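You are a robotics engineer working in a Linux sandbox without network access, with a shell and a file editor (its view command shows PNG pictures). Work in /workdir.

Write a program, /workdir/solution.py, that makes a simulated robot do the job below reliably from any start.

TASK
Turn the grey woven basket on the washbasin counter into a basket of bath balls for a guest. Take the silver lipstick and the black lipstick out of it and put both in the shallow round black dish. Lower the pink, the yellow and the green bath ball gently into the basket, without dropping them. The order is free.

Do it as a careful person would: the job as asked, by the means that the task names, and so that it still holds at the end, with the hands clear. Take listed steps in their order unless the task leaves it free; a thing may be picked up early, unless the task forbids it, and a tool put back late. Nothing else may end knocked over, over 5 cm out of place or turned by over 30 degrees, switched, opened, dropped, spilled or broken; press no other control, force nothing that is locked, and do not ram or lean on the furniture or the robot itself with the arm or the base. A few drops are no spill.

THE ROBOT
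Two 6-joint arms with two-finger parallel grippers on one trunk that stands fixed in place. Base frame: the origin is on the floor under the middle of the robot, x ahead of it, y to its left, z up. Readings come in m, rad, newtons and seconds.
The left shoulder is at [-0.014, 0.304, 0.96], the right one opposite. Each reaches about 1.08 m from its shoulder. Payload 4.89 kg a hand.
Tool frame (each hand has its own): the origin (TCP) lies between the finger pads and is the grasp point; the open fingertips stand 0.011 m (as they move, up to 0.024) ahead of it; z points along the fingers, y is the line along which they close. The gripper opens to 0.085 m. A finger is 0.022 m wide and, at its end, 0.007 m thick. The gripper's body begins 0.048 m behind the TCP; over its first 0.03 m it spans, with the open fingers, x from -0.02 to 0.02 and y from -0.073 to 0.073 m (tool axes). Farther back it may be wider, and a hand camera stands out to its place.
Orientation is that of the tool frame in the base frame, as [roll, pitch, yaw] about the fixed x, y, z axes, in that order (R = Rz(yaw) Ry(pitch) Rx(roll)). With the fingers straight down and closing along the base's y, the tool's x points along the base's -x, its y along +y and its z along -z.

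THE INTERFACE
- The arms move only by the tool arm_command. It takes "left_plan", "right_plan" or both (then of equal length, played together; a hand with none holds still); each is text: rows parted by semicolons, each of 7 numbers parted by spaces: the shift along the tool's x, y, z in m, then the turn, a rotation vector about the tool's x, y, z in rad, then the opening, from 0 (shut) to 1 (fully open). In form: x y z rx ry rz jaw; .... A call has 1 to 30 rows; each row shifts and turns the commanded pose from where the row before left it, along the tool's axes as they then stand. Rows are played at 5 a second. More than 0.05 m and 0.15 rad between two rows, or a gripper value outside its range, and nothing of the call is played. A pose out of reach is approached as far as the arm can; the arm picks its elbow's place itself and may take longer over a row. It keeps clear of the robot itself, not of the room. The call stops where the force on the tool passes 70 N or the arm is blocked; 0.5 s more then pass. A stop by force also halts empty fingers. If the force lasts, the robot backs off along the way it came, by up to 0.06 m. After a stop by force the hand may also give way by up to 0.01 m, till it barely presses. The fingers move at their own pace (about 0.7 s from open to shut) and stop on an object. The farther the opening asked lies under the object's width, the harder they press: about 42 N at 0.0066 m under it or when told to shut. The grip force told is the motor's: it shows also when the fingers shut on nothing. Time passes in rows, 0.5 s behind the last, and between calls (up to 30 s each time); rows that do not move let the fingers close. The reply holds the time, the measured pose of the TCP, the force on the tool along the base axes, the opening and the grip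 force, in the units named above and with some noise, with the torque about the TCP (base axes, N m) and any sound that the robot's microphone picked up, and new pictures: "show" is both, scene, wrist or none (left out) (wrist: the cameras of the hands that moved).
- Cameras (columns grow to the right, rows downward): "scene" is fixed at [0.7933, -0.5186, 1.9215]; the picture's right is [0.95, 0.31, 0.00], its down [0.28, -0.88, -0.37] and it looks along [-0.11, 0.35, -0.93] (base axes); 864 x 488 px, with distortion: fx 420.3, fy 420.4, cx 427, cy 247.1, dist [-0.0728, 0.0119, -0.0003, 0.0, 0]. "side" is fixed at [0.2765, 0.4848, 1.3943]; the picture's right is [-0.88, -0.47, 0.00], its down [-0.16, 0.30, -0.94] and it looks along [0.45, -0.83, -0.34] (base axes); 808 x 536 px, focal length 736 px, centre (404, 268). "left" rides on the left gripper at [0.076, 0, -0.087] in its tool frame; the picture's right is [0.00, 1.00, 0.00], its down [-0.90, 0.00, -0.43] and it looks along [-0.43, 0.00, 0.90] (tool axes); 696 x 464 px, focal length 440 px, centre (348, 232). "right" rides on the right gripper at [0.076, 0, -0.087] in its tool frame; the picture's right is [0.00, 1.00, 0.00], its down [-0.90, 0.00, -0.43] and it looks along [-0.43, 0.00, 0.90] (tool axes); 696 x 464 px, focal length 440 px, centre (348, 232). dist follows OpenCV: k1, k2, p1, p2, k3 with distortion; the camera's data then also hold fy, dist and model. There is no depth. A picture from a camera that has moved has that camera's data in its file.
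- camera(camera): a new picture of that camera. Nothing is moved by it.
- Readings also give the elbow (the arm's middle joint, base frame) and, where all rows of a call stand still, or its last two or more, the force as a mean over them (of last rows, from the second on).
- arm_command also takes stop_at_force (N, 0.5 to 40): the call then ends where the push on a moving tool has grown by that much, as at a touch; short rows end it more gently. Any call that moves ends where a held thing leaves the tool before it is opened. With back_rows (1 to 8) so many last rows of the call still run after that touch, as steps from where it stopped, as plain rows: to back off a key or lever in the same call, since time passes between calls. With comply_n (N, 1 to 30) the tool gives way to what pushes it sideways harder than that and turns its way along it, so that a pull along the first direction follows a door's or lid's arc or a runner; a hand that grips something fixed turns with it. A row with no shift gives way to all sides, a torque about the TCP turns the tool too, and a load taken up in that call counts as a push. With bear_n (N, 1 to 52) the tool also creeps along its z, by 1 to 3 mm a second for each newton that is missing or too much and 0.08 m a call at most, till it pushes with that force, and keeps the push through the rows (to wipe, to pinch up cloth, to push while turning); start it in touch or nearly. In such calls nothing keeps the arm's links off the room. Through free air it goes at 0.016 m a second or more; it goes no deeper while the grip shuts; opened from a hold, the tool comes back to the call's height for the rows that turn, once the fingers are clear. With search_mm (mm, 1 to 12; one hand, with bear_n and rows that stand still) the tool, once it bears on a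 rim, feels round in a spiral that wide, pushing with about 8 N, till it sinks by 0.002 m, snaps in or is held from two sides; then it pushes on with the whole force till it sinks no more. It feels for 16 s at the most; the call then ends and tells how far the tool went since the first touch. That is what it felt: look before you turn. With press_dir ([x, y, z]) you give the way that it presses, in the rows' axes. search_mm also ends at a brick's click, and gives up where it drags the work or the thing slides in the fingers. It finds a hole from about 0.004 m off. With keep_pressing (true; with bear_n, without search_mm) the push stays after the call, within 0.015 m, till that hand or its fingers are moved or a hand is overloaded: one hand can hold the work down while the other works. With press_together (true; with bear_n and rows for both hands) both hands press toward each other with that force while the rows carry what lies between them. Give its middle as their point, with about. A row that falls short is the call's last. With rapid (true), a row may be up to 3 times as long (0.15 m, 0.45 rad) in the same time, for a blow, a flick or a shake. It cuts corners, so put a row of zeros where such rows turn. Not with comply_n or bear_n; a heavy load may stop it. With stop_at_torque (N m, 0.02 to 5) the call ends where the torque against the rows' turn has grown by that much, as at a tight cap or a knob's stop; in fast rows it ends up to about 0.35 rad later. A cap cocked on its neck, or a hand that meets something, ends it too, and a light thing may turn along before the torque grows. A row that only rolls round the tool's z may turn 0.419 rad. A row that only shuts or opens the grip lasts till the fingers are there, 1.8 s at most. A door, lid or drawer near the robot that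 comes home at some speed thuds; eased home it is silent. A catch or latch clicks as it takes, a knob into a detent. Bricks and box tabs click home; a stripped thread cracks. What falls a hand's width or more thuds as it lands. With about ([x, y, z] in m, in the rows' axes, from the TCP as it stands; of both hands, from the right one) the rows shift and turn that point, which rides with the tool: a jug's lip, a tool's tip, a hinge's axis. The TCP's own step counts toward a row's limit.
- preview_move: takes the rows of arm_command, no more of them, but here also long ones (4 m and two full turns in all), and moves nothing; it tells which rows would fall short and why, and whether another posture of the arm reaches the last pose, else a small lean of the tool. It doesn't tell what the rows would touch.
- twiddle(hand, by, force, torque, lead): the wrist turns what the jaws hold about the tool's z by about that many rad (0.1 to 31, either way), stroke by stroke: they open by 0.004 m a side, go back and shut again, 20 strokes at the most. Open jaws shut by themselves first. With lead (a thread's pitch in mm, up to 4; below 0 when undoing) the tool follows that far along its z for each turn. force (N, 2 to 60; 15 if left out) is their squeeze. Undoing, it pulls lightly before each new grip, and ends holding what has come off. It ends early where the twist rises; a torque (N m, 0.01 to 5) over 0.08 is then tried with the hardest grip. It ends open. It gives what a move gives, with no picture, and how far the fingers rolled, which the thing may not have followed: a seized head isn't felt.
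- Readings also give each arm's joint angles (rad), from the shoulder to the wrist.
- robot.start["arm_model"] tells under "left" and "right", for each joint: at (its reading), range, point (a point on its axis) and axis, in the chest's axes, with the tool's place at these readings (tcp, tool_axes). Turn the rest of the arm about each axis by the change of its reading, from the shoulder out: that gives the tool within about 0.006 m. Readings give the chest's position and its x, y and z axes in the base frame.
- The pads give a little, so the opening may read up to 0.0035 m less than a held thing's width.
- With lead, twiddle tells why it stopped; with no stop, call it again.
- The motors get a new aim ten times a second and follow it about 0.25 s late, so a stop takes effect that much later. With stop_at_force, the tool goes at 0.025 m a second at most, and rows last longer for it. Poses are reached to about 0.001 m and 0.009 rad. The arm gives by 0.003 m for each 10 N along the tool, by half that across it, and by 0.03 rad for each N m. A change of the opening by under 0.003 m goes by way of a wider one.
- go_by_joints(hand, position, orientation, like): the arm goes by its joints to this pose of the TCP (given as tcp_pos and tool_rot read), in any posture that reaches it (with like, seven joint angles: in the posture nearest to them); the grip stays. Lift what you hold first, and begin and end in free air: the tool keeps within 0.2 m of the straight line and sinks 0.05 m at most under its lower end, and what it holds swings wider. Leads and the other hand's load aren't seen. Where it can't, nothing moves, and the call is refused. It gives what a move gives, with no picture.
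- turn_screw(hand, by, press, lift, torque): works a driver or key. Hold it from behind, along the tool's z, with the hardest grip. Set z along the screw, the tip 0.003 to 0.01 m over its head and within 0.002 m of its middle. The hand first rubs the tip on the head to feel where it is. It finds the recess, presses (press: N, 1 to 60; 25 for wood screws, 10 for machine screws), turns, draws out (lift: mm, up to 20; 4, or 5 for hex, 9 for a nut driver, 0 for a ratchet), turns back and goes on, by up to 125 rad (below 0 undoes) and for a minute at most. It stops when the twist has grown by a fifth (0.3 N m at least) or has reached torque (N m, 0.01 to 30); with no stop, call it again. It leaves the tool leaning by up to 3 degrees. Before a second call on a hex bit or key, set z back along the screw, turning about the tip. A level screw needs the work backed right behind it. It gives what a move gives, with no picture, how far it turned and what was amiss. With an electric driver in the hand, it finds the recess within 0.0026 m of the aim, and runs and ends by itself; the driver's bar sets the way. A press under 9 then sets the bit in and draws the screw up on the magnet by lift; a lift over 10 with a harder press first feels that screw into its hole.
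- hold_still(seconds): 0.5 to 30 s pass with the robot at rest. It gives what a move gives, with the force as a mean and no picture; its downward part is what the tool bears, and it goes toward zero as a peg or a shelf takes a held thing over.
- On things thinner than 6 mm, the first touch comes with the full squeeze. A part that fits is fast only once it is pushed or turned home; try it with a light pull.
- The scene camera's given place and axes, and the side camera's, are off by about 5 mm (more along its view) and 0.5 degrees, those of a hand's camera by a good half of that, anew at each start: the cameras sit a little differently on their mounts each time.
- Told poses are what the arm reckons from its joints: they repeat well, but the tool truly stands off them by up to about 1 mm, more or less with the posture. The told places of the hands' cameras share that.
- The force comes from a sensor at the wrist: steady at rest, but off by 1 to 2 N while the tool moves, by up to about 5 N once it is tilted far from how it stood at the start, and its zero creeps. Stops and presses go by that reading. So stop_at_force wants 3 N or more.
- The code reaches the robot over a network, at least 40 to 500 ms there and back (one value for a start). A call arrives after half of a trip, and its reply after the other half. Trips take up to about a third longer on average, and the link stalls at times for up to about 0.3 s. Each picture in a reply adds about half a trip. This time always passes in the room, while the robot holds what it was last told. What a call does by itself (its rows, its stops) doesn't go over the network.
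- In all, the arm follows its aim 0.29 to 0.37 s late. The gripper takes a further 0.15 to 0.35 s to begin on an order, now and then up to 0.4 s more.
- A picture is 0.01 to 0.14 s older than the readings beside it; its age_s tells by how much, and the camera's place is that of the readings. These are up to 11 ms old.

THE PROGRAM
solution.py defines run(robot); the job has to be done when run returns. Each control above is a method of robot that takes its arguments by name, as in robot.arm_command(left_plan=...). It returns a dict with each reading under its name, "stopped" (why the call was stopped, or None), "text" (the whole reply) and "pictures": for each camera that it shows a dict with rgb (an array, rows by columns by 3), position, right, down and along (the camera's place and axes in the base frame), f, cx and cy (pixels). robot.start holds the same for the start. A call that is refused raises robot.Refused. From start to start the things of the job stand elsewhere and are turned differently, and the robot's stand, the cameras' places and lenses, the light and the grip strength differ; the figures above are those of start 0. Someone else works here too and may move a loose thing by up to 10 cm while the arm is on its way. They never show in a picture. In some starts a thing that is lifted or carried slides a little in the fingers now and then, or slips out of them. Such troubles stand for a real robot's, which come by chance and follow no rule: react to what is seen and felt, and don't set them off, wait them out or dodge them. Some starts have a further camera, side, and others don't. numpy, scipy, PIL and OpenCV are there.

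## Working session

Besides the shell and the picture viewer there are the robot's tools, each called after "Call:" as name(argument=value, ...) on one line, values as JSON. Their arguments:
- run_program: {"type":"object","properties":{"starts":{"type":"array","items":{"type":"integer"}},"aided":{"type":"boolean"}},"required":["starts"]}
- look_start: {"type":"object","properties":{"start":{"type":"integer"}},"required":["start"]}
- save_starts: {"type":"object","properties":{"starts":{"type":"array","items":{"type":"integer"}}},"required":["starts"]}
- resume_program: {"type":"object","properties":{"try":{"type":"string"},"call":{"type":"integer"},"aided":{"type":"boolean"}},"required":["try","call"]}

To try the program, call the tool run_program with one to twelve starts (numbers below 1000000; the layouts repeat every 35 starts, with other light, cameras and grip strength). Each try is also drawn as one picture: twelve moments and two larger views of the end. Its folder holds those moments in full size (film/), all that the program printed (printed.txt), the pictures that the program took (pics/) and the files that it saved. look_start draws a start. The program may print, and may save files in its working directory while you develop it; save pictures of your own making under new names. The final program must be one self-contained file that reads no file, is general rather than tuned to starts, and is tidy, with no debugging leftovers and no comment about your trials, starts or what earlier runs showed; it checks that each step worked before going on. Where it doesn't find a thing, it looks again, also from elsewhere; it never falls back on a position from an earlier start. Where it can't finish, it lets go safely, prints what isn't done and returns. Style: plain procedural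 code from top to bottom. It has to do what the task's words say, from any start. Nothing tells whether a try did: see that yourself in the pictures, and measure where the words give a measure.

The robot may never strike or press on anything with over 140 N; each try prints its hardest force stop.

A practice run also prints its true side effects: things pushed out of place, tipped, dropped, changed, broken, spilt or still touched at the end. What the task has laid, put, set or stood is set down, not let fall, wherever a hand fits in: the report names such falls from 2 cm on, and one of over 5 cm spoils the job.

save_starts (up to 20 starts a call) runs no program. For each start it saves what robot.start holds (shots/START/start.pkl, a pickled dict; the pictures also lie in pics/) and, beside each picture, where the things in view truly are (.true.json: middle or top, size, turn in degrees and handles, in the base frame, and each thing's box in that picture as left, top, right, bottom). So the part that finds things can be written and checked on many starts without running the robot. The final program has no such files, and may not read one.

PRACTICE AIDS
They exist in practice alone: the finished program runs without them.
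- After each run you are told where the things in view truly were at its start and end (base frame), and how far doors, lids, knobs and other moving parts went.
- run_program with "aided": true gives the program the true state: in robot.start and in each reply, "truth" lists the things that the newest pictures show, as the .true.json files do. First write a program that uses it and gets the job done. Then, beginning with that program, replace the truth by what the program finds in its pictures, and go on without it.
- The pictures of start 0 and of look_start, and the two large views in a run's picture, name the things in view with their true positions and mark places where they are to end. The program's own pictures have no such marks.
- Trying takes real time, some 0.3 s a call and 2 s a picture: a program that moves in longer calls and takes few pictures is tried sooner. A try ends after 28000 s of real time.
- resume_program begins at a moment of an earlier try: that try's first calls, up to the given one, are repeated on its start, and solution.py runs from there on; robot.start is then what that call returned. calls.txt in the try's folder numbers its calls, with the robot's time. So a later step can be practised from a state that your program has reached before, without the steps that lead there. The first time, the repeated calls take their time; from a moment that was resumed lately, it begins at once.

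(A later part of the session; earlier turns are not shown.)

Call:
run_program(starts=[1008,2128,3528,3563,3598,3633,3668,3703,3533,3503,3531,3510], aided=true)

```text
start 1008: the program ran to its end; ended at 374 s after 190 calls; force stops 0; side effects: none; picture: runs/031_start1008/film.png
truly, at the start (base frame, m): lipstick middle [0.824, 0.248, 0.887], turned -80.0 degrees; ring dish middle [0.96, 0.241, 0.912], turned -90.0 degrees; bath fizzer middle [0.634, 0.364, 0.874], turned -73.0 degrees; woven basket middle [0.8, 0.26, 0.894], turned -90.0 degrees; bath fizzer middle [0.668, 0.28, 0.874], turned -80.0 degrees; bath fizzer middle [0.689, 0.184, 0.874], turned -16.0 degrees; spray trigger middle [0.645, 0.458, 1.238], turned to -0.0 degrees (shut 0.0, open 22.0); room spray bottle middle [0.654, 0.433, 1.179], turned -160.0 degrees; scent refill box middle [0.715, 0.428, 1.169], turned -84.0 degrees; candle glass middle [0.648, 0.558, 1.117], turned -90.0 degrees; first aid tin lid middle [0.612, 0.668, 1.155], turned to -0.0 degrees (shut 0.0, open 100.0); heater stop valve middle [0.638, 0.621, 1.378], turned to 90.0 degrees (shut 0.0, open 90.0); first aid tin middle [0.612, 0.668, 1.111], turned -90.0 degrees
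truly, at the end (base frame, m): lipstick middle [0.939, 0.224, 0.888], turned -77.0 degrees; ring dish middle [0.96, 0.241, 0.912], turned -90.0 degrees; bath fizzer middle [0.74, 0.21, 0.878], turned -180.0 degrees; woven basket middle [0.765, 0.242, 0.894], turned -91.0 degrees; bath fizzer middle [0.79, 0.243, 0.878], turned -113.0 degrees; bath fizzer middle [0.743, 0.278, 0.878], turned 28.0 degrees; spray trigger middle [0.645, 0.458, 1.238], turned to -0.0 degrees (shut 0.0, open 22.0); room spray bottle middle [0.654, 0.433, 1.179], turned -160.0 degrees; scent refill box middle [0.715, 0.428, 1.169], turned -84.0 degrees; candle glass middle [0.648, 0.558, 1.117], turned -90.0 degrees; first aid tin lid middle [0.612, 0.668, 1.155], turned to -0.0 degrees (shut 0.0, open 100.0); heater stop valve middle [0.638, 0.621, 1.378], turned to 90.0 degrees (shut 0.0, open 90.0); first aid tin middle [0.612, 0.668, 1.111], turned -90.0 degrees
truly, parts that move: spray trigger turns from 0 (shut) to 22 (open) degrees: -0 at the start, -0 to -0 on the way, -0 at the end; first aid tin lid turns from 0 (shut) to 100 (open) degrees: -0 at the start, -0 to -0 on the way, -0 at the end; heater stop valve turns from 0 (shut) to 90 (open) degrees: 90 at the start, 90 to 90 on the way, 90 at the end; soap dispenser pump slides from 0 (shut) to 14 (open) mm: -0 at the start, -0 to -0 on the way, -0 at the end
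Setback: no clear pose to slide the basket
Setback: no clear pose to slide the basket
Done: the lipsticks are in the dish, the balls in the basket.

start 2128: the program ran to its end; ended at 501 s after 215 calls; force stops 0; side effects: none; picture: runs/031_start2128/film.png
truly, at the start (base frame, m): lipstick middle [0.824, 0.248, 0.887], turned -80.0 degrees; ring dish middle [0.96, 0.241, 0.912], turned -90.0 degrees; lipstick middle [0.78, 0.218, 0.887], turned -80.0 degrees; bath fizzer middle [0.634, 0.364, 0.874], turned -73.0 degrees; woven basket middle [0.8, 0.26, 0.894], turned -90.0 degrees; bath fizzer middle [0.668, 0.28, 0.874], turned -80.0 degrees; bath fizzer middle [0.689, 0.184, 0.874], turned -16.0 degrees; room spray bottle middle [0.654, 0.433, 1.179], turned -160.0 degrees; green purge knob middle [0.589, 0.656, 1.352], turned to 0.0 degrees (shut 0.0, open 90.0); candle glass middle [0.648, 0.558, 1.117], turned -90.0 degrees; scent refill box middle [0.715, 0.428, 1.169], turned -84.0 degrees; heater stop valve middle [0.638, 0.621, 1.378], turned to 90.0 degrees (shut 0.0, open 90.0); first aid tin lid middle [0.612, 0.668, 1.155], turned to -0.0 degrees (shut 0.0, open 100.0); first aid tin middle [0.612, 0.668, 1.111], turned -90.0 degrees; eucalyptus lotion bottle cap middle [0.715, 0.652, 1.237], turned -70.0 degrees; eucalyptus lotion bottle middle [0.715, 0.652, 1.159], turned -70.0 degrees
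truly, at the end (base frame, m): lipstick middle [0.934, 0.254, 0.888], turned -59.0 degrees; ring dish middle [0.96, 0.241, 0.912], turned -90.0 degrees; lipstick middle [0.945, 0.217, 0.888], turned -130.0 degrees; bath fizzer middle [0.82, 0.253, 0.878], turned -163.0 degrees; woven basket middle [0.8, 0.263, 0.894], turned -90.0 degrees; bath fizzer middle [0.775, 0.229, 0.878], turned 11.0 degrees; bath fizzer middle [0.781, 0.298, 0.878], turned -1.0 degrees; room spray bottle middle [0.654, 0.433, 1.179], turned -160.0 degrees; green purge knob middle [0.589, 0.656, 1.352], turned to 0.0 degrees (shut 0.0, open 90.0); candle glass middle [0.648, 0.558, 1.117], turned -90.0 degrees; scent refill box middle [0.715, 0.428, 1.169], turned -84.0 degrees; heater stop valve middle [0.638, 0.621, 1.378], turned to 90.0 degrees (shut 0.0, open 90.0); first aid tin lid middle [0.612, 0.668, 1.155], turned to -0.0 degrees (shut 0.0, open 100.0); first aid tin middle [0.612, 0.668, 1.111], turned -90.0 degrees; eucalyptus lotion bottle cap middle [0.715, 0.652, 1.237], turned -70.0 degrees; eucalyptus lotion bottle middle [0.715, 0.652, 1.159], turned -70.0 degrees
truly, parts that move: green purge knob turns from 0 (shut) to 90 (open) degrees: 0 at the start, 0 to 0 on the way, 0 at the end; heater stop valve turns from 0 (shut) to 90 (open) degrees: 90 at the start, 90 to 90 on the way, 90 at the end; first aid tin lid turns from 0 (shut) to 100 (open) degrees: -0 at the start, -0 to -0 on the way, -0 at the end; soap dispenser pump slides from 0 (shut) to 14 (open) mm: -0 at the start, -0 to -0 on the way, -0 at the end
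Done: the lipsticks are in the dish, the balls in the basket.

start 3528: the program ran to its end; ended at 470 s after 232 calls; force stops 0; side effects: felt basket was pushed out of place; picture: runs/031_start3528/film.png
truly, at the start (base frame, m): lipstick middle [0.824, 0.248, 0.887], turned -80.0 degrees; ring dish middle [0.96, 0.241, 0.912], turned -90.0 degrees; bath fizzer middle [0.634, 0.364, 0.874], turned -73.0 degrees; woven basket middle [0.8, 0.26, 0.894], turned -90.0 degrees; bath fizzer middle [0.668, 0.28, 0.874], turned -80.0 degrees; bath fizzer middle [0.689, 0.184, 0.874], turned -16.0 degrees; room spray bottle middle [0.654, 0.433, 1.179], turned -160.0 degrees; spray trigger middle [0.645, 0.458, 1.238], turned to -0.0 degrees (shut 0.0, open 22.0); scent refill box middle [0.715, 0.428, 1.169], turned -84.0 degrees; candle glass middle [0.648, 0.558, 1.117], turned -90.0 degrees; first aid tin lid middle [0.612, 0.668, 1.155], turned to -0.0 degrees (shut 0.0, open 100.0); first aid tin middle [0.612, 0.668, 1.111], turned -90.0 degrees; eucalyptus lotion bottle middle [0.715, 0.652, 1.159], turned -70.0 degrees
truly, at the end (base frame, m): lipstick middle [0.94, 0.225, 0.888], turned -80.0 degrees; ring dish middle [0.96, 0.241, 0.912], turned -90.0 degrees; lipstick middle [0.951, 0.259, 0.888], turned -138.0 degrees; bath fizzer middle [0.67, 0.182, 0.887], turned -160.0 degrees; woven basket middle [0.648, 0.193, 0.894], turned -89.0 degrees; bath fizzer middle [0.63, 0.219, 0.878], turned -51.0 degrees; bath fizzer middle [0.623, 0.165, 0.878], turned 8.0 degrees; room spray bottle middle [0.654, 0.433, 1.179], turned -160.0 degrees; spray trigger middle [0.645, 0.458, 1.238], turned to -0.0 degrees (shut 0.0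, open 22.0); scent refill box middle [0.715, 0.428, 1.169], turned -84.0 degrees; candle glass middle [0.648, 0.558, 1.117], turned -90.0 degrees; first aid tin lid middle [0.612, 0.668, 1.155], turned to -0.0 degrees (shut 0.0, open 100.0); first aid tin middle [0.612, 0.668, 1.111], turned -90.0 degrees; eucalyptus lotion bottle middle [0.715, 0.652, 1.159], turned -70.0 degrees
truly, parts that move: spray trigger turns from 0 (shut) to 22 (open) degrees: -0 at the start, -0 to -0 on the way, -0 at the end; first aid tin lid turns from 0 (shut) to 100 (open) degrees: -0 at the start, -0 to -0 on the way, -0 at the end; soap dispenser pump slides from 0 (shut) to 14 (open) mm: -0 at the start, -0 to -0 on the way, -0 at the end
Setback: the fingers met something in the basket
Not done: the basket is not back in its place

start 3563: the program ran to its end; ended at 501 s after 234 calls; force stops 0; side effects: none; picture: runs/031_start3563/film.png
truly, at the start (base frame, m): lipstick middle [0.824, 0.248, 0.887], turned -80.0 degrees; ring dish middle [0.96, 0.241, 0.912], turned -90.0 degrees; lipstick middle [0.78, 0.218, 0.887], turned -80.0 degrees; bath fizzer middle [0.634, 0.364, 0.874], turned -73.0 degrees; woven basket middle [0.8, 0.26, 0.894], turned -90.0 degrees; bath fizzer middle [0.668, 0.28, 0.874], turned -80.0 degrees; bath fizzer middle [0.689, 0.184, 0.874], turned -16.0 degrees; room spray bottle middle [0.654, 0.433, 1.179], turned -160.0 degrees; scent refill box middle [0.715, 0.428, 1.169], turned -84.0 degrees; green purge knob middle [0.589, 0.656, 1.352], turned to 0.0 degrees (shut 0.0, open 90.0); candle glass middle [0.648, 0.558, 1.117], turned -90.0 degrees; first aid tin lid middle [0.612, 0.668, 1.155], turned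 to -0.0 degrees (shut 0.0, open 100.0); first aid tin middle [0.612, 0.668, 1.111], turned -90.0 degrees; eucalyptus lotion bottle middle [0.715, 0.652, 1.159], turned -70.0 degrees
truly, at the end (base frame, m): lipstick middle [0.941, 0.225, 0.888], turned -80.0 degrees; ring dish middle [0.96, 0.241, 0.912], turned -90.0 degrees; lipstick middle [0.948, 0.266, 0.888], turned -120.0 degrees; bath fizzer middle [0.825, 0.274, 0.887], turned -159.0 degrees; woven basket middle [0.8, 0.262, 0.894], turned -87.0 degrees; bath fizzer middle [0.783, 0.231, 0.878], turned -112.0 degrees; bath fizzer middle [0.773, 0.295, 0.878], turned 10.0 degrees; room spray bottle middle [0.654, 0.433, 1.179], turned -160.0 degrees; scent refill box middle [0.715, 0.428, 1.169], turned -84.0 degrees; green purge knob middle [0.589, 0.656, 1.352], turned to 0.0 degrees (shut 0.0, open 90.0); candle glass middle [0.648, 0.558, 1.117], turned -90.0 degrees; first aid tin lid middle [0.612, 0.668, 1.155], turned to -0.0 degrees (shut 0.0, open 100.0); first aid tin middle [0.612, 0.668, 1.111], turned -90.0 degrees; eucalyptus lotion bottle middle [0.715, 0.652, 1.159], turned -70.0 degrees
truly, parts that move: green purge knob turns from 0 (shut) to 90 (open) degrees: 0 at the start, 0 to 0 on the way, 0 at the end; first aid tin lid turns from 0 (shut) to 100 (open) degrees: -0 at the start, -0 to -0 on the way, -0 at the end; soap dispenser pump slides from 0 (shut) to 14 (open) mm: -0 at the start, -0 to -0 on the way, -0 at the end
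Setback: no clear pose to slide the basket
Setback: no clear pose to slide the basket
Done: the lipsticks are in the dish, the balls in the basket.

start 3598: the program ran to its end; ended at 503 s after 236 calls; force stops 0; side effects: none; picture: runs/031_start3598/film.png
truly, at the start (base frame, m): lipstick middle [0.824, 0.248, 0.887], turned -80.0 degrees; ring dish middle [0.96, 0.241, 0.912], turned -90.0 degrees; bath fizzer middle [0.634, 0.364, 0.874], turned -73.0 degrees; woven basket middle [0.8, 0.26, 0.894], turned -90.0 degrees; bath fizzer middle [0.668, 0.28, 0.874], turned -80.0 degrees; bath fizzer middle [0.689, 0.184, 0.874], turned -16.0 degrees; spray trigger middle [0.645, 0.458, 1.238], turned to -0.0 degrees (shut 0.0, open 22.0); room spray bottle middle [0.654, 0.433, 1.179], turned -160.0 degrees; scent refill box middle [0.715, 0.428, 1.169], turned -84.0 degrees; heater stop valve middle [0.638, 0.621, 1.378], turned to 90.0 degrees (shut 0.0, open 90.0); candle glass middle [0.648, 0.558, 1.117], turned -90.0 degrees; first aid tin lid middle [0.612, 0.668, 1.155], turned to -0.0 degrees (shut 0.0, open 100.0); first aid tin middle [0.612, 0.668, 1.111], turned -90.0 degrees; eucalyptus lotion bottle cap middle [0.715, 0.652, 1.237], turned -70.0 degrees; eucalyptus lotion bottle middle [0.715, 0.652, 1.159], turned -70.0 degrees
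truly, at the end (base frame, m): lipstick middle [0.951, 0.26, 0.888], turned -113.0 degrees; ring dish middle [0.96, 0.24, 0.912], turned -89.0 degrees; lipstick middle [0.945, 0.217, 0.888], turned -130.0 degrees; bath fizzer middle [0.829, 0.221, 0.887], turned -157.0 degrees; woven basket middle [0.8, 0.258, 0.894], turned -90.0 degrees; bath fizzer middle [0.803, 0.277, 0.878], turned -75.0 degrees; bath fizzer middle [0.775, 0.227, 0.878], turned 20.0 degrees; spray trigger middle [0.645, 0.458, 1.238], turned to -0.0 degrees (shut 0.0, open 22.0); room spray bottle middle [0.654, 0.433, 1.179], turned -160.0 degrees; scent refill box middle [0.715, 0.428, 1.169], turned -84.0 degrees; heater stop valve middle [0.638, 0.621, 1.378], turned to 90.0 degrees (shut 0.0, open 90.0); candle glass middle [0.648, 0.558, 1.117], turned -90.0 degrees; first aid tin lid middle [0.612, 0.668, 1.155], turned to -0.0 degrees (shut 0.0, open 100.0); first aid tin middle [0.612, 0.668, 1.111], turned -90.0 degrees; eucalyptus lotion bottle cap middle [0.715, 0.652, 1.237], turned -70.0 degrees; eucalyptus lotion bottle middle [0.715, 0.652, 1.159], turned -70.0 degrees
truly, parts that move: spray trigger turns from 0 (shut) to 22 (open) degrees: -0 at the start, -0 to -0 on the way, -0 at the end; heater stop valve turns from 0 (shut) to 90 (open) degrees: 90 at the start, 90 to 90 on the way, 90 at the end; first aid tin lid turns from 0 (shut) to 100 (open) degrees: -0 at the start, -0 to -0 on the way, -0 at the end; soap dispenser pump slides from 0 (shut) to 14 (open) mm: -0 at the start, -0 to -0 on the way, -0 at the end
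Done: the lipsticks are in the dish, the balls in the basket.

start 3633: the program ran to its end; ended at 519 s after 241 calls; force stops 0; side effects: none; picture: runs/031_start3633/film.png
truly, at the start (base frame, m): lipstick middle [0.824, 0.248, 0.887], turned -80.0 degrees; ring dish middle [0.96, 0.241, 0.912], turned -90.0 degrees; lipstick middle [0.78, 0.218, 0.887], turned -80.0 degrees; bath fizzer middle [0.634, 0.364, 0.874], turned -73.0 degrees; woven basket middle [0.8, 0.26, 0.894], turned -90.0 degrees; bath fizzer middle [0.668, 0.28, 0.874], turned -80.0 degrees; bath fizzer middle [0.689, 0.184, 0.874], turned -16.0 degrees; room spray bottle middle [0.654, 0.433, 1.179], turned -160.0 degrees; scent refill box middle [0.715, 0.428, 1.169], turned -84.0 degrees; candle glass middle [0.648, 0.558, 1.117], turned -90.0 degrees; first aid tin lid middle [0.612, 0.668, 1.155], turned to -0.0 degrees (shut 0.0, open 100.0); first aid tin middle [0.612, 0.668, 1.111], turned -90.0 degrees; eucalyptus lotion bottle cap middle [0.715, 0.652, 1.237], turned -70.0 degrees; eucalyptus lotion bottle middle [0.715, 0.652, 1.159], turned -70.0 degrees
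truly, at the end (base frame, m): lipstick middle [0.936, 0.223, 0.888], turned -79.0 degrees; ring dish middle [0.96, 0.241, 0.912], turned -90.0 degrees; lipstick middle [0.948, 0.267, 0.888], turned -120.0 degrees; bath fizzer middle [0.823, 0.269, 0.887], turned -133.0 degrees; woven basket middle [0.8, 0.258, 0.894], turned -90.0 degrees; bath fizzer middle [0.8, 0.225, 0.878], turned 5.0 degrees; bath fizzer middle [0.775, 0.294, 0.878], turned -46.0 degrees; room spray bottle middle [0.654, 0.433, 1.179], turned -160.0 degrees; scent refill box middle [0.715, 0.428, 1.169], turned -84.0 degrees; candle glass middle [0.648, 0.558, 1.117], turned -90.0 degrees; first aid tin lid middle [0.612, 0.668, 1.155], turned to -0.0 degrees (shut 0.0, open 100.0); first aid tin middle [0.612, 0.668, 1.111], turned -90.0 degrees; eucalyptus lotion bottle cap middle [0.715, 0.652, 1.237], turned -70.0 degrees; eucalyptus lotion bottle middle [0.715, 0.652, 1.159], turned -70.0 degrees
truly, parts that move: first aid tin lid turns from 0 (shut) to 100 (open) degrees: -0 at the start, -0 to -0 on the way, -0 at the end; soap dispenser pump slides from 0 (shut) to 14 (open) mm: -0 at the start, -0 to -0 on the way, -0 at the end
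Setback: no clear pose to slide the basket
Done: the lipsticks are in the dish, the balls in the basket.

start 3668: the program ran to its end; ended at 587 s after 288 calls; force stops 0; side effects: none; picture: runs/031_start3668/film.png
truly, at the start (base frame, m): lipstick middle [0.824, 0.248, 0.887], turned -80.0 degrees; ring dish middle [0.96, 0.241, 0.912], turned -90.0 degrees; lipstick middle [0.78, 0.218, 0.887], turned -80.0 degrees; bath fizzer middle [0.634, 0.364, 0.874], turned -73.0 degrees; woven basket middle [0.8, 0.26, 0.894], turned -90.0 degrees; bath fizzer middle [0.668, 0.28, 0.874], turned -80.0 degrees; bath fizzer middle [0.689, 0.184, 0.874], turned -16.0 degrees; room spray bottle middle [0.654, 0.433, 1.179], turned -160.0 degrees; scent refill box middle [0.715, 0.428, 1.169], turned -84.0 degrees; candle glass middle [0.648, 0.558, 1.117], turned -90.0 degrees; first aid tin lid middle [0.612, 0.668, 1.155], turned to -0.0 degrees (shut 0.0, open 100.0); first aid tin middle [0.612, 0.668, 1.111], turned -90.0 degrees; eucalyptus lotion bottle cap middle [0.715, 0.652, 1.237], turned -70.0 degrees; eucalyptus lotion bottle middle [0.715, 0.652, 1.159], turned -70.0 degrees
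truly, at the end (base frame, m): lipstick middle [0.938, 0.224, 0.888], turned -80.0 degrees; ring dish middle [0.96, 0.241, 0.912], turned -90.0 degrees; lipstick middle [0.951, 0.259, 0.888], turned -122.0 degrees; bath fizzer middle [0.822, 0.248, 0.878], turned -177.0 degrees; woven basket middle [0.799, 0.264, 0.894], turned -90.0 degrees; bath fizzer middle [0.786, 0.289, 0.878], turned -42.0 degrees; bath fizzer middle [0.774, 0.236, 0.878], turned 17.0 degrees; room spray bottle middle [0.654, 0.433, 1.179], turned -160.0 degrees; scent refill box middle [0.715, 0.428, 1.169], turned -84.0 degrees; candle glass middle [0.648, 0.558, 1.117], turned -90.0 degrees; first aid tin lid middle [0.612, 0.668, 1.155], turned to -0.0 degrees (shut 0.0, open 100.0); first aid tin middle [0.612, 0.668, 1.111], turned -90.0 degrees; eucalyptus lotion bottle cap middle [0.715, 0.652, 1.237], turned -70.0 degrees; eucalyptus lotion bottle middle [0.715, 0.652, 1.159], turned -70.0 degrees
truly, parts that move: first aid tin lid turns from 0 (shut) to 100 (open) degrees: -0 at the start, -0 to -0 on the way, -0 at the end; soap dispenser pump slides from 0 (shut) to 14 (open) mm: -0 at the start, -0 to -0 on the way, -0 at the end
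Setback: no clear pose to slide the basket
Setback: the fingers met something in the basket
Setback: the fingers met something in the basket
Setback: the fingers met something in the basket
Setback: the ball could not be lowered nearer than 23 mm to the basket's floor
Done: the lipsticks are in the dish, the balls in the basket.

start 3703: the program ran to its end; ended at 570 s after 231 calls; force stops 0; side effects: none; picture: runs/031_start3703/film.png
truly, at the start (base frame, m): lipstick middle [0.824, 0.248, 0.887], turned -80.0 degrees; ring dish middle [0.96, 0.241, 0.912], turned -90.0 degrees; bath fizzer middle [0.634, 0.364, 0.874], turned -73.0 degrees; woven basket middle [0.8, 0.26, 0.894], turned -90.0 degrees; bath fizzer middle [0.668, 0.28, 0.874], turned -80.0 degrees; bath fizzer middle [0.689, 0.184, 0.874], turned -16.0 degrees; spray trigger middle [0.645, 0.458, 1.238], turned to -0.0 degrees (shut 0.0, open 22.0); room spray bottle middle [0.654, 0.433, 1.179], turned -160.0 degrees; scent refill box middle [0.715, 0.428, 1.169], turned -84.0 degrees; candle glass middle [0.648, 0.558, 1.117], turned -90.0 degrees; first aid tin lid middle [0.612, 0.668, 1.155], turned to -0.0 degrees (shut 0.0, open 100.0); first aid tin middle [0.612, 0.668, 1.111], turned -90.0 degrees; eucalyptus lotion bottle cap middle [0.715, 0.652, 1.237], turned -70.0 degrees; eucalyptus lotion bottle middle [0.715, 0.652, 1.159], turned -70.0 degrees
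truly, at the end (base frame, m): lipstick middle [0.94, 0.223, 0.888], turned -81.0 degrees; ring dish middle [0.96, 0.241, 0.912], turned -90.0 degrees; lipstick middle [0.953, 0.262, 0.888], turned -131.0 degrees; bath fizzer middle [0.825, 0.273, 0.878], turned 10.0 degrees; woven basket middle [0.799, 0.261, 0.894], turned -91.0 degrees; bath fizzer middle [0.777, 0.235, 0.878], turned -110.0 degrees; bath fizzer middle [0.777, 0.297, 0.878], turned 20.0 degrees; spray trigger middle [0.645, 0.458, 1.238], turned to -0.0 degrees (shut 0.0, open 22.0); room spray bottle middle [0.654, 0.433, 1.179], turned -160.0 degrees; scent refill box middle [0.715, 0.428, 1.169], turned -84.0 degrees; candle glass middle [0.648, 0.558, 1.117], turned -90.0 degrees; first aid tin lid middle [0.612, 0.668, 1.155], turned to -0.0 degrees (shut 0.0, open 100.0); first aid tin middle [0.612, 0.668, 1.111], turned -90.0 degrees; eucalyptus lotion bottle cap middle [0.715, 0.652, 1.237], turned -70.0 degrees; eucalyptus lotion bottle middle [0.715, 0.652, 1.159], turned -70.0 degrees
truly, parts that move: spray trigger turns from 0 (shut) to 22 (open) degrees: -0 at the start, -0 to -0 on the way, -0 at the end; first aid tin lid turns from 0 (shut) to 100 (open) degrees: -0 at the start, -0 to -0 on the way, -0 at the end; soap dispenser pump slides from 0 (shut) to 14 (open) mm: -0 at the start, -0 to -0 on the way, -0 at the end
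Setback: the fingers met something on the way down
Done: the lipsticks are in the dish, the balls in the basket.

start 3533: the program ran to its end; ended at 402 s after 202 calls; force stops 0; side effects: none; picture: runs/031_start3533/film.png
truly, at the start (base frame, m): lipstick middle [0.864, 0.023, 0.887], turned 27.0 degrees; ring dish middle [1.01, -0.009, 0.912], turned -90.0 degrees; lipstick middle [0.906, -0.01, 0.887], turned 27.0 degrees; bath fizzer middle [0.667, 0.116, 0.874], turned 58.0 degrees; woven basket middle [0.86, -0.003, 0.894], turned 17.0 degrees; bath fizzer middle [0.669, 0.029, 0.874], turned -9.0 degrees; bath fizzer middle [0.677, -0.041, 0.874], turned 88.0 degrees; first aid tin middle [0.662, 0.418, 1.111], turned -90.0 degrees; candle glass middle [0.698, 0.308, 1.117], turned -90.0 degrees; first aid tin lid middle [0.662, 0.418, 1.155], turned to -0.0 degrees (shut 0.0, open 100.0); room spray bottle middle [0.704, 0.183, 1.179], turned -160.0 degrees; toothpaste box middle [0.684, 0.514, 1.13], turned -87.0 degrees; eucalyptus lotion bottle middle [0.765, 0.402, 1.159], turned -70.0 degrees; scent refill box middle [0.765, 0.178, 1.169], turned -84.0 degrees; eucalyptus lotion bottle cap middle [0.765, 0.402, 1.237], turned -70.0 degrees; heater stop valve middle [0.688, 0.371, 1.378], turned to 90.0 degrees (shut 0.0, open 90.0)
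truly, at the end (base frame, m): lipstick middle [0.995, -0.02, 0.888], turned -25.0 degrees; ring dish middle [1.01, -0.009, 0.912], turned -90.0 degrees; bath fizzer middle [0.879, 0.017, 0.878], turned 106.0 degrees; woven basket middle [0.86, -0.005, 0.894], turned 16.0 degrees; bath fizzer middle [0.836, -0.038, 0.878], turned -59.0 degrees; bath fizzer middle [0.824, 0.011, 0.878], turned 109.0 degrees; first aid tin middle [0.662, 0.418, 1.111], turned -90.0 degrees; candle glass middle [0.698, 0.308, 1.117], turned -90.0 degrees; first aid tin lid middle [0.662, 0.418, 1.155], turned to -0.0 degrees (shut 0.0, open 100.0); room spray bottle middle [0.704, 0.183, 1.179], turned -160.0 degrees; toothpaste box middle [0.684, 0.514, 1.13], turned -87.0 degrees; eucalyptus lotion bottle middle [0.765, 0.402, 1.159], turned -70.0 degrees; scent refill box middle [0.765, 0.178, 1.169], turned -84.0 degrees; eucalyptus lotion bottle cap middle [0.765, 0.402, 1.237], turned -70.0 degrees; heater stop valve middle [0.688, 0.371, 1.378], turned to 90.0 degrees (shut 0.0, open 90.0)
truly, parts that move: first aid tin lid turns from 0 (shut) to 100 (open) degrees: -0 at the start, -0 to -0 on the way, -0 at the end; heater stop valve turns from 0 (shut) to 90 (open) degrees: 90 at the start, 90 to 90 on the way, 90 at the end; soap dispenser pump slides from 0 (shut) to 14 (open) mm: -0 at the start, -0 to -0 on the way, -0 at the end
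Done: the lipsticks are in the dish, the balls in the basket.

start 3503: the program ran to its end; ended at 317 s after 164 calls; force stops 0; side effects: none; picture: runs/031_start3503/film.png
truly, at the start (base frame, m): lipstick middle [0.824, 0.048, 0.887], turned -80.0 degrees; ring dish middle [0.96, 0.041, 0.912], turned -90.0 degrees; bath fizzer middle [0.676, 0.064, 0.874], turned -130.0 degrees; woven basket middle [0.8, 0.06, 0.894], turned -90.0 degrees; bath fizzer middle [0.592, 0.08, 0.874], turned -103.0 degrees; bath fizzer middle [0.638, -0.011, 0.874], turned -5.0 degrees; room spray bottle middle [0.654, 0.233, 1.179], turned -160.0 degrees; green purge knob middle [0.589, 0.456, 1.352], turned to 0.0 degrees (shut 0.0, open 90.0); heater stop valve middle [0.638, 0.421, 1.378], turned to 90.0 degrees (shut 0.0, open 90.0); scent refill box middle [0.715, 0.228, 1.169], turned -84.0 degrees; candle glass middle [0.648, 0.358, 1.117], turned -90.0 degrees; first aid tin lid middle [0.612, 0.468, 1.155], turned to -0.0 degrees (shut 0.0, open 100.0); first aid tin middle [0.612, 0.468, 1.111], turned -90.0 degrees
truly, at the end (base frame, m): lipstick middle [0.944, 0.051, 0.888], turned -55.0 degrees; ring dish middle [0.96, 0.041, 0.912], turned -90.0 degrees; lipstick middle [0.947, 0.015, 0.888], turned -40.0 degrees; bath fizzer middle [0.757, 0.058, 0.878], turned -108.0 degrees; woven basket middle [0.779, 0.052, 0.894], turned -90.0 degrees; bath fizzer middle [0.794, 0.026, 0.878], turned 68.0 degrees; bath fizzer middle [0.8, 0.085, 0.878], turned -10.0 degrees; room spray bottle middle [0.654, 0.233, 1.179], turned -160.0 degrees; green purge knob middle [0.589, 0.456, 1.352], turned to 0.0 degrees (shut 0.0, open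 90.0); heater stop valve middle [0.638, 0.421, 1.378], turned to 90.0 degrees (shut 0.0, open 90.0); scent refill box middle [0.715, 0.228, 1.169], turned -84.0 degrees; candle glass middle [0.648, 0.358, 1.117], turned -90.0 degrees; first aid tin lid middle [0.612, 0.468, 1.155], turned to -0.0 degrees (shut 0.0, open 100.0); first aid tin middle [0.612, 0.468, 1.111], turned -90.0 degrees
truly, parts that move: green purge knob turns from 0 (shut) to 90 (open) degrees: 0 at the start, 0 to 0 on the way, 0 at the end; heater stop valve turns from 0 (shut) to 90 (open) degrees: 90 at the start, 90 to 90 on the way, 90 at the end; first aid tin lid turns from 0 (shut) to 100 (open) degrees: -0 at the start, -0 to -0 on the way, -0 at the end; soap dispenser pump slides from 0 (shut) to 14 (open) mm: -0 at the start, -0 to -0 on the way, -0 at the end
Done: the lipsticks are in the dish, the balls in the basket.

start 3531: the program ran to its end; ended at 257 s after 131 calls; force stops 0; side effects: none; picture: runs/031_start3531/film.png
truly, at the start (base frame, m): lipstick middle [0.803, 0.027, 0.887], turned -63.0 degrees; ring dish middle [0.96, 0.041, 0.912], turned -90.0 degrees; lipstick middle [0.77, -0.014, 0.887], turned -63.0 degrees; bath fizzer middle [0.639, 0.162, 0.874], turned 60.0 degrees; woven basket middle [0.777, 0.032, 0.894], turned -73.0 degrees; bath fizzer middle [0.63, 0.08, 0.874], turned -90.0 degrees; bath fizzer middle [0.648, -0.006, 0.874], turned 143.0 degrees; room spray bottle middle [0.654, 0.233, 1.179], turned -160.0 degrees; heater stop valve middle [0.638, 0.421, 1.378], turned to 90.0 degrees (shut 0.0, open 90.0); scent refill box middle [0.715, 0.228, 1.169], turned -84.0 degrees; candle glass middle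 [0.648, 0.358, 1.117], turned -90.0 degrees; first aid tin lid middle [0.612, 0.468, 1.155], turned to -0.0 degrees (shut 0.0, open 100.0); lipstick cap middle [0.77, -0.014, 0.904], turned -63.0 degrees; first aid tin middle [0.612, 0.468, 1.111], turned -90.0 degrees
truly, at the end (base frame, m): lipstick middle [0.916, 0.082, 0.888], turned -63.0 degrees; ring dish middle [0.912, 0.06, 0.912], turned -96.0 degrees; lipstick middle [0.891, 0.06, 0.888], turned 31.0 degrees; bath fizzer middle [0.763, 0.008, 0.892], turned -26.0 degrees; woven basket middle [0.774, 0.031, 0.894], turned -74.0 degrees; bath fizzer middle [0.808, 0.004, 0.878], turned -74.0 degrees; bath fizzer middle [0.785, 0.055, 0.878], turned 152.0 degrees; room spray bottle middle [0.654, 0.233, 1.179], turned -160.0 degrees; heater stop valve middle [0.638, 0.421, 1.378], turned to 90.0 degrees (shut 0.0, open 90.0); scent refill box middle [0.715, 0.228, 1.169], turned -84.0 degrees; candle glass middle [0.648, 0.358, 1.117], turned -90.0 degrees; first aid tin lid middle [0.612, 0.468, 1.155], turned to -0.0 degrees (shut 0.0, open 100.0); first aid tin middle [0.612, 0.468, 1.111], turned -90.0 degrees
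truly, parts that move: heater stop valve turns from 0 (shut) to 90 (open) degrees: 90 at the start, 90 to 90 on the way, 90 at the end; first aid tin lid turns from 0 (shut) to 100 (open) degrees: -0 at the start, -0 to -0 on the way, -0 at the end; soap dispenser pump slides from 0 (shut) to 14 (open) mm: -0 at the start, -0 to -0 on the way, -0 at the end
Done: the lipsticks are in the dish, the balls in the basket.

start 3510: the program ran to its end; ended at 290 s after 143 calls; force stops 0; side effects: none; picture: runs/031_start3510/film.png
truly, at the start (base frame, m): lipstick middle [0.874, -0.102, 0.887], turned -80.0 degrees; ring dish middle [1.01, -0.109, 0.912], turned -90.0 degrees; lipstick middle [0.83, -0.132, 0.887], turned -80.0 degrees; bath fizzer middle [0.735, 0.018, 0.874], turned 42.0 degrees; woven basket middle [0.85, -0.09, 0.894], turned -90.0 degrees; bath fizzer middle [0.74, -0.063, 0.874], turned 13.0 degrees; bath fizzer middle [0.658, -0.105, 0.874], turned 117.0 degrees; first aid tin middle [0.662, 0.318, 1.111], turned -90.0 degrees; first aid tin lid middle [0.662, 0.318, 1.155], turned to -0.0 degrees (shut 0.0, open 100.0); candle glass middle [0.698, 0.208, 1.117], turned -90.0 degrees; toothpaste box middle [0.684, 0.414, 1.13], turned -87.0 degrees; green purge knob middle [0.639, 0.306, 1.352], turned to 0.0 degrees (shut 0.0, open 90.0); eucalyptus lotion bottle middle [0.765, 0.302, 1.159], turned -70.0 degrees; room spray bottle middle [0.704, 0.083, 1.179], turned -160.0 degrees; spray trigger middle [0.695, 0.108, 1.238], turned to -0.0 degrees (shut 0.0, open 22.0); eucalyptus lotion bottle cap middle [0.765, 0.302, 1.237], turned -70.0 degrees
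truly, at the end (base frame, m): lipstick middle [0.995, -0.1, 0.888], turned -65.0 degrees; ring dish middle [1.01, -0.109, 0.912], turned -90.0 degrees; lipstick middle [1.013, -0.13, 0.888], turned -103.0 degrees; bath fizzer middle [0.826, -0.07, 0.887], turned 108.0 degrees; woven basket middle [0.855, -0.089, 0.894], turned -91.0 degrees; bath fizzer middle [0.87, -0.111, 0.878], turned -41.0 degrees; bath fizzer middle [0.881, -0.058, 0.878], turned 99.0 degrees; first aid tin middle [0.662, 0.318, 1.111], turned -90.0 degrees; first aid tin lid middle [0.662, 0.318, 1.155], turned to -0.0 degrees (shut 0.0, open 100.0); candle glass middle [0.698, 0.208, 1.117], turned -90.0 degrees; toothpaste box middle [0.684, 0.414, 1.13], turned -87.0 degrees; green purge knob middle [0.639, 0.306, 1.352], turned to 0.0 degrees (shut 0.0, open 90.0); eucalyptus lotion bottle middle [0.765, 0.302, 1.159], turned -70.0 degrees; room spray bottle middle [0.704, 0.083, 1.179], turned -160.0 degrees; spray trigger middle [0.695, 0.108, 1.238], turned to -0.0 degrees (shut 0.0, open 22.0); eucalyptus lotion bottle cap middle [0.765, 0.302, 1.237], turned -70.0 degrees
truly, parts that move: first aid tin lid turns from 0 (shut) to 100 (open) degrees: -0 at the start, -0 to -0 on the way, -0 at the end; green purge knob turns from 0 (shut) to 90 (open) degrees: 0 at the start, 0 to 0 on the way, 0 at the end; spray trigger turns from 0 (shut) to 22 (open) degrees: -0 at the start, -0 to -0 on the way, -0 at the end; soap dispenser pump slides from 0 (shut) to 14 (open) mm: -0 at the start, -0 to -0 on the way, -0 at the end
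Done: the lipsticks are in the dish, the balls in the basket.
```

```bash
cd /workdir; grep -v -E "^#[0-9]+ t|camera" runs/031_start3528/log.txt | cut -c1-130 | grep -v -E "plan_stick|basket_place|plan_ball " ; grep -A9 "== shift_basket" runs/031_start3528/log.txt | grep -E "^#[0-9]+ t" | cut -c1-100 | head -60
```

```text
== survey
    saw[1] s 1 di 3 s 1 b 1 bk 1 b 1 b 1 s 1 s 1 posts 13   1.5s
    saw[2] s 1 di 5 s 1 b 1 bk 1 b 1 b 1 s 1 s 1 posts 2   0.3s
    freedom 4 shift [ 0.    -0.012] -> 12 5s
== shift_basket 
    saw[3] s 1 di 5 s 1 b 1 bk 1 b 1 b 1 s 1 s 1 posts 2   0.3s
    saw[4] s 1 di 2 s 0 b 1 bk 1 b 2 b 1 s 0 s 1 posts 3   0.4s
    freedom 10  3s
    saw[5] s 1 di 2 s 1 b 1 bk 1 b 2 b 1 s 1 s 1 posts 2   0.3s
== put_stick
    saw[6] di 4 s 1 b 1 bk 1 b 2 b 1 s 1 posts 1   0.2s
    saw[7] di 2 s 1 b 1 bk 1 b 2 b 1 s 1 posts 2   0.2s
    saw[8] s 2 di 3 s 1 b 1 bk 1 b 2 b 1 s 2 s 1 posts 1   0.3s
    freedom 10  2s
    saw[9] s 2 di 3 s 1 b 1 bk 1 b 1 b 1 s 1 s 2 posts 1   0.3s
== put_stick
    saw[10] s 1 di 3 b 2 bk 1 b 2 b 2 s 1 posts 1   0.3s
    saw[11] s 1 di 3 s 1 b 2 bk 2 b 1 b 1 s 1 s 1 posts 1   0.3s
    freedom 8  2s
    saw[12] s 1 di 3 s 1 b 1 bk 2 b 1 b 1 s 1 s 1 posts 1   0.3s
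== put_stick
    saw[13] s 1 di 3 b 1 bk 2 b 1 b 1 s 1 posts 1   0.2s
    saw[14] s 1 di 3 b 1 bk 2 b 1 b 1 posts 1   0.3s
    saw[15] s 1 di 5 s 2 b 1 bk 2 b 1 b 1 s 2 s 1 posts 1   0.3s
    freedom 8  2s
== pick_up plan_ball
    saw[16] s 1 di 5 s 2 b 5 bk 2 b 2 b 2 s 1 s 2 posts 1   0.5s
== put_ball
    saw[17] s 1 di 5 s 2 b 1 bk 2 b 2 s 1 s 2 posts 1   0.4s
    saw[18] s 1 di 5 s 2 b 3 bk 1 b 2 b 1 s 1 s 2 posts 1   0.4s
    freedom 8 shift [-0.036 -0.   ] -> 18 3s
== shift_basket 
    saw[19] s 1 di 1 s 1 b 3 bk 2 b 2 b 1 s 1 s 1 posts 1   0.4s
    saw[20] s 1 di 1 s 1 b 3 bk 1 b 1 b 1 s 1 s 1 posts 1   0.4s
    freedom 18  3s
    plan_push left [0.7578 0.2858 0.926 ] lean 42 cost 33.98   1.1s
== make_room 
    saw[21] s 1 di 1 s 1 b 1 bk 1 b 1 b 1 s 1 s 1 posts 1   0.4s
    plan_push left [0.7578 0.2858 0.926 ] lean 42 cost 33.15   1.2s
    saw[22] s 1 di 5 s 1 b 1 b 1 b 1 s 1 s 1 posts 1 MISSING ['basket']  1.3s
== survey
    saw[23] s 2 di 2 s 2 b 3 bk 3 b 3 b 3 s 2 s 2 posts 1   0.8s
    freedom 39  2s
    plan_push left [0.7579 0.2738 0.9303] lean 32 cost 28.47   0.4s
== make_room 
    saw[24] s 2 di 2 s 2 b 2 bk 3 b 3 b 3 s 2 s 2 posts 1   0.3s
    plan_push left [0.7579 0.2738 0.9303] lean 32 cost 27.63   0.4s
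    saw[25] s 2 di 2 s 2 b 1 bk 2 b 2 b 1 s 2 s 2 posts 1   0.3s
    freedom 41  3s
    plan_push left [0.7536 0.2741 0.9194] lean 33 cost 28.26   0.4s
== make_room 
    saw[26] s 2 di 2 s 2 b 2 bk 2 b 2 b 1 s 2 s 2 posts 1   0.4s
    plan_push left [0.7536 0.2741 0.9194] lean 33 cost 27.42   0.4s
== recover 
Setback: the fingers met something in the basket
== survey
    saw[27] s 2 di 2 s 2 b 1 bk 2 b 2 b 2 s 2 s 2 posts 2   0.3s
    freedom 41  3s
    plan_push left [0.7561 0.2723 0.9242] lean 31 cost 27.29   1.8s
== make_room 
    saw[28] s 2 di 2 s 2 b 3 bk 2 b 2 b 2 s 2 s 2 posts 2   0.3s
    plan_push left [0.7583 0.2715 0.9242] lean 31 cost 25.29   1.2s
    saw[29] s 2 di 2 s 2 b 1 bk 1 b 2 b 1 s 2 s 2 posts 2   0.4s
    freedom 47  3s
    plan_push left [0.7466 0.2332 0.9157] lean 29 cost 23.66   0.5s
== make_room 
    saw[30] s 2 di 2 s 2 b 1 bk 1 b 1 b 1 s 2 s 2 posts 2   0.3s
    plan_push left [0.7471 0.2329 0.9157] lean 29 cost 22.83   0.5s
    saw[31] s 1 di 5 s 1 b 1 bk 2 b 1 b 1 s 1 s 1 posts 2   0.4s
    freedom 47  3s
== pick_up plan_ball
    saw[32] s 1 di 5 s 1 b 1 bk 2 b 2 b 2 s 1 s 1 posts 2   0.3s
== put_ball
    saw[33] s 1 di 5 s 1 b 2 bk 1 b 2 s 1 s 1 posts 2   0.3s
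    saw[34] s 1 di 5 s 1 b 2 bk 2 b 2 b 2 s 1 s 1 posts 2   0.4s
    freedom 45 shift [-0.06  -0.012] -> 178 10s
== shift_basket 
    saw[35] s 1 di 2 s 1 b 2 bk 2 b 1 b 1 s 1 s 1 posts 2   0.4s
    saw[36] s 1 di 2 s 1 b 2 bk 2 b 1 b 1 s 1 s 1 posts 2   0.3s
    freedom 178 shift [-0.048 -0.024] -> 351 10s
== shift_basket 
    saw[37] s 1 di 2 b 2 bk 2 b 0 b 1 s 1 s 1 posts 2   0.3s
    saw[38] s 1 di 2 b 2 bk 2 b 1 b 0 s 1 s 1 posts 2   0.3s
== pick_up plan_ball
    saw[39] s 1 di 2 b 2 bk 2 b 1 b 0 s 1 s 1 posts 2   0.3s
== put_ball
    saw[40] s 1 di 2 bk 0 b 1 b 2 s 1 s 1 posts 2   0.3s
    saw[41] s 1 di 2 b 5 bk 1 b 0 b 1 s 1 s 1 posts 2   0.4s
== survey
    saw[42] s 2 di 1 s 2 b 7 bk 1 b 0 b 13 s 2 s 2 posts 2   0.3s
Not done: the basket is not back in its place
#7 t25.1 cpu9 arm l [0.9128, 0.1977, 1.0352] [180.0, -30.0, 45.0] F [2.1, 0.4, 0.5] w 0.0183 
#8 t27.2 cpu9 arm l [0.7487, 0.2497, 0.9834] [180.0, -30.0, 90.0] F [1.4, 0.1, 1.0] w 0.0183 
#10 t28.6 cpu9 arm l [0.7477, 0.2491, 0.9833] [180.0, -30.0, 90.0] F [1.8, -0.3, 0.9] w 0.0183 
#11 t30.7 cpu9 arm l [0.7479, 0.2484, 0.9488] [180.0, -30.0, 90.0] F [1.9, -0.1, 1.2] w 0.0183 
#12 t31.8 cpu9 arm l [0.748, 0.2485, 0.9451] [180.0, -30.0, 90.0] F [1.9, 0.0, 1.5] w 0.0183 
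#13 t33.5 cpu9 arm l [0.748, 0.2485, 0.9451] [180.0, -30.0, 90.0] F [1.9, -0.4, 1.5] w 0.004 
#14 t35.0 cpu9 arm l [0.748, 0.2369, 0.9454] [-180.0, -30.0, 90.0] F [1.9, 0.1, 0.7] w 0.004 
#94 t176.7 cpu33 arm l [0.8014, 0.2067, 1.0306] [-164.0, -14.0, 56.0] F [1.6, -0.3, 1.6] w 0.0177 
#95 t178.7 cpu33 arm l [0.8508, 0.2384, 0.983] [-180.0, -30.0, 90.0] F [2.1, 0.0, 1.6] w 0.018 
#97 t180.1 cpu33 arm l [0.8508, 0.2383, 0.9832] [-180.0, -30.0, 91.0] F [2.3, 0.3, 1.9] w 0.018 
#98 t182.2 cpu33 arm l [0.8502, 0.2385, 0.9487] [-180.0, -30.0, 91.0] F [2.0, 0.0, 2.0] w 0.018 
#99 t183.3 cpu33 arm l [0.8503, 0.2385, 0.9457] [-180.0, -30.0, 91.0] F [2.5, 0.2, 2.2] w 0.018 
#100 t184.8 cpu33 arm l [0.8502, 0.2385, 0.9457] [-180.0, -30.0, 90.0] F [2.1, -0.1, 2.5] w 0.004 
#101 t188.1 cpu33 arm l [0.8143, 0.2393, 0.9458] [180.0, -30.0, 90.0] F [2.4, 0.0, 2.1] w 0.004 
#183 t359.3 cpu77 arm l [0.716, 0.2453, 1.0305] [164.0, -15.0, 19.0] F [1.2, 0.6, 1.0] w 0.018 
#184 t361.0 cpu77 arm l [0.7099, 0.1934, 1.0823] [-175.0, -25.0, 17.0] F [2.4, 0.6, 1.7] w 0.018 
#185 t363.9 cpu77 arm l [0.8083, 0.2243, 0.9826] [180.0, -20.0, 91.0] F [2.0, 0.5, 3.0] w 0.018 
#187 t365.4 cpu77 arm l [0.8081, 0.2244, 0.9826] [180.0, -20.0, 91.0] F [2.2, 0.3, 2.5] w 0.018 
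#188 t367.5 cpu77 arm l [0.8083, 0.2234, 0.951] [180.0, -20.0, 91.0] F [2.0, 0.4, 2.2] w 0.018 
#189 t368.8 cpu77 arm l [0.8082, 0.2235, 0.9462] [180.0, -20.0, 91.0] F [2.0, 0.5, 2.7] w 0.018 
#190 t370.3 cpu77 arm l [0.8082, 0.2235, 0.9461] [180.0, -20.0, 91.0] F [2.3, 0.6, 2.5] w 0.004 
#196 t393.5 cpu88 arm l [0.4551, 0.3272, 1.2112] [-180.0, -0.0, 180.0] F [0.8, 0.4, 1.8] w 0.018 
#197 t395.4 cpu88 arm r [0.387, -0.0307, 1.1958] [180.0, -0.0, -180.0] F [-0.1, -0.1, -0.5] w 0.0177
#198 t398.4 cpu88 arm r [0.6962, 0.1566, 0.9821] [-180.0, -0.0, -179.0] F [-0.2, -0.6, -0.6] w 0.017
#200 t399.8 cpu88 arm r [0.6961, 0.1568, 0.9823] [-180.0, 0.0, -179.0] F [-0.2, -0.5, -0.5] w 0.0177
#201 t401.9 cpu88 arm r [0.6963, 0.1561, 0.9527] [-180.0, 0.0, -179.0] F [-0.2, 0.1, 0.3] w 0.0177 
#202 t403.2 cpu88 arm r [0.6962, 0.1571, 0.948] [-180.0, -0.0, -179.0] F [-0.1, -0.5, 0.0] w 0.0177 
#203 t404.9 cpu88 arm r [0.6963, 0.1571, 0.9481] [-180.0, -0.0, -179.0] F [0.0, -0.4, 0.0] w 0.004 
```

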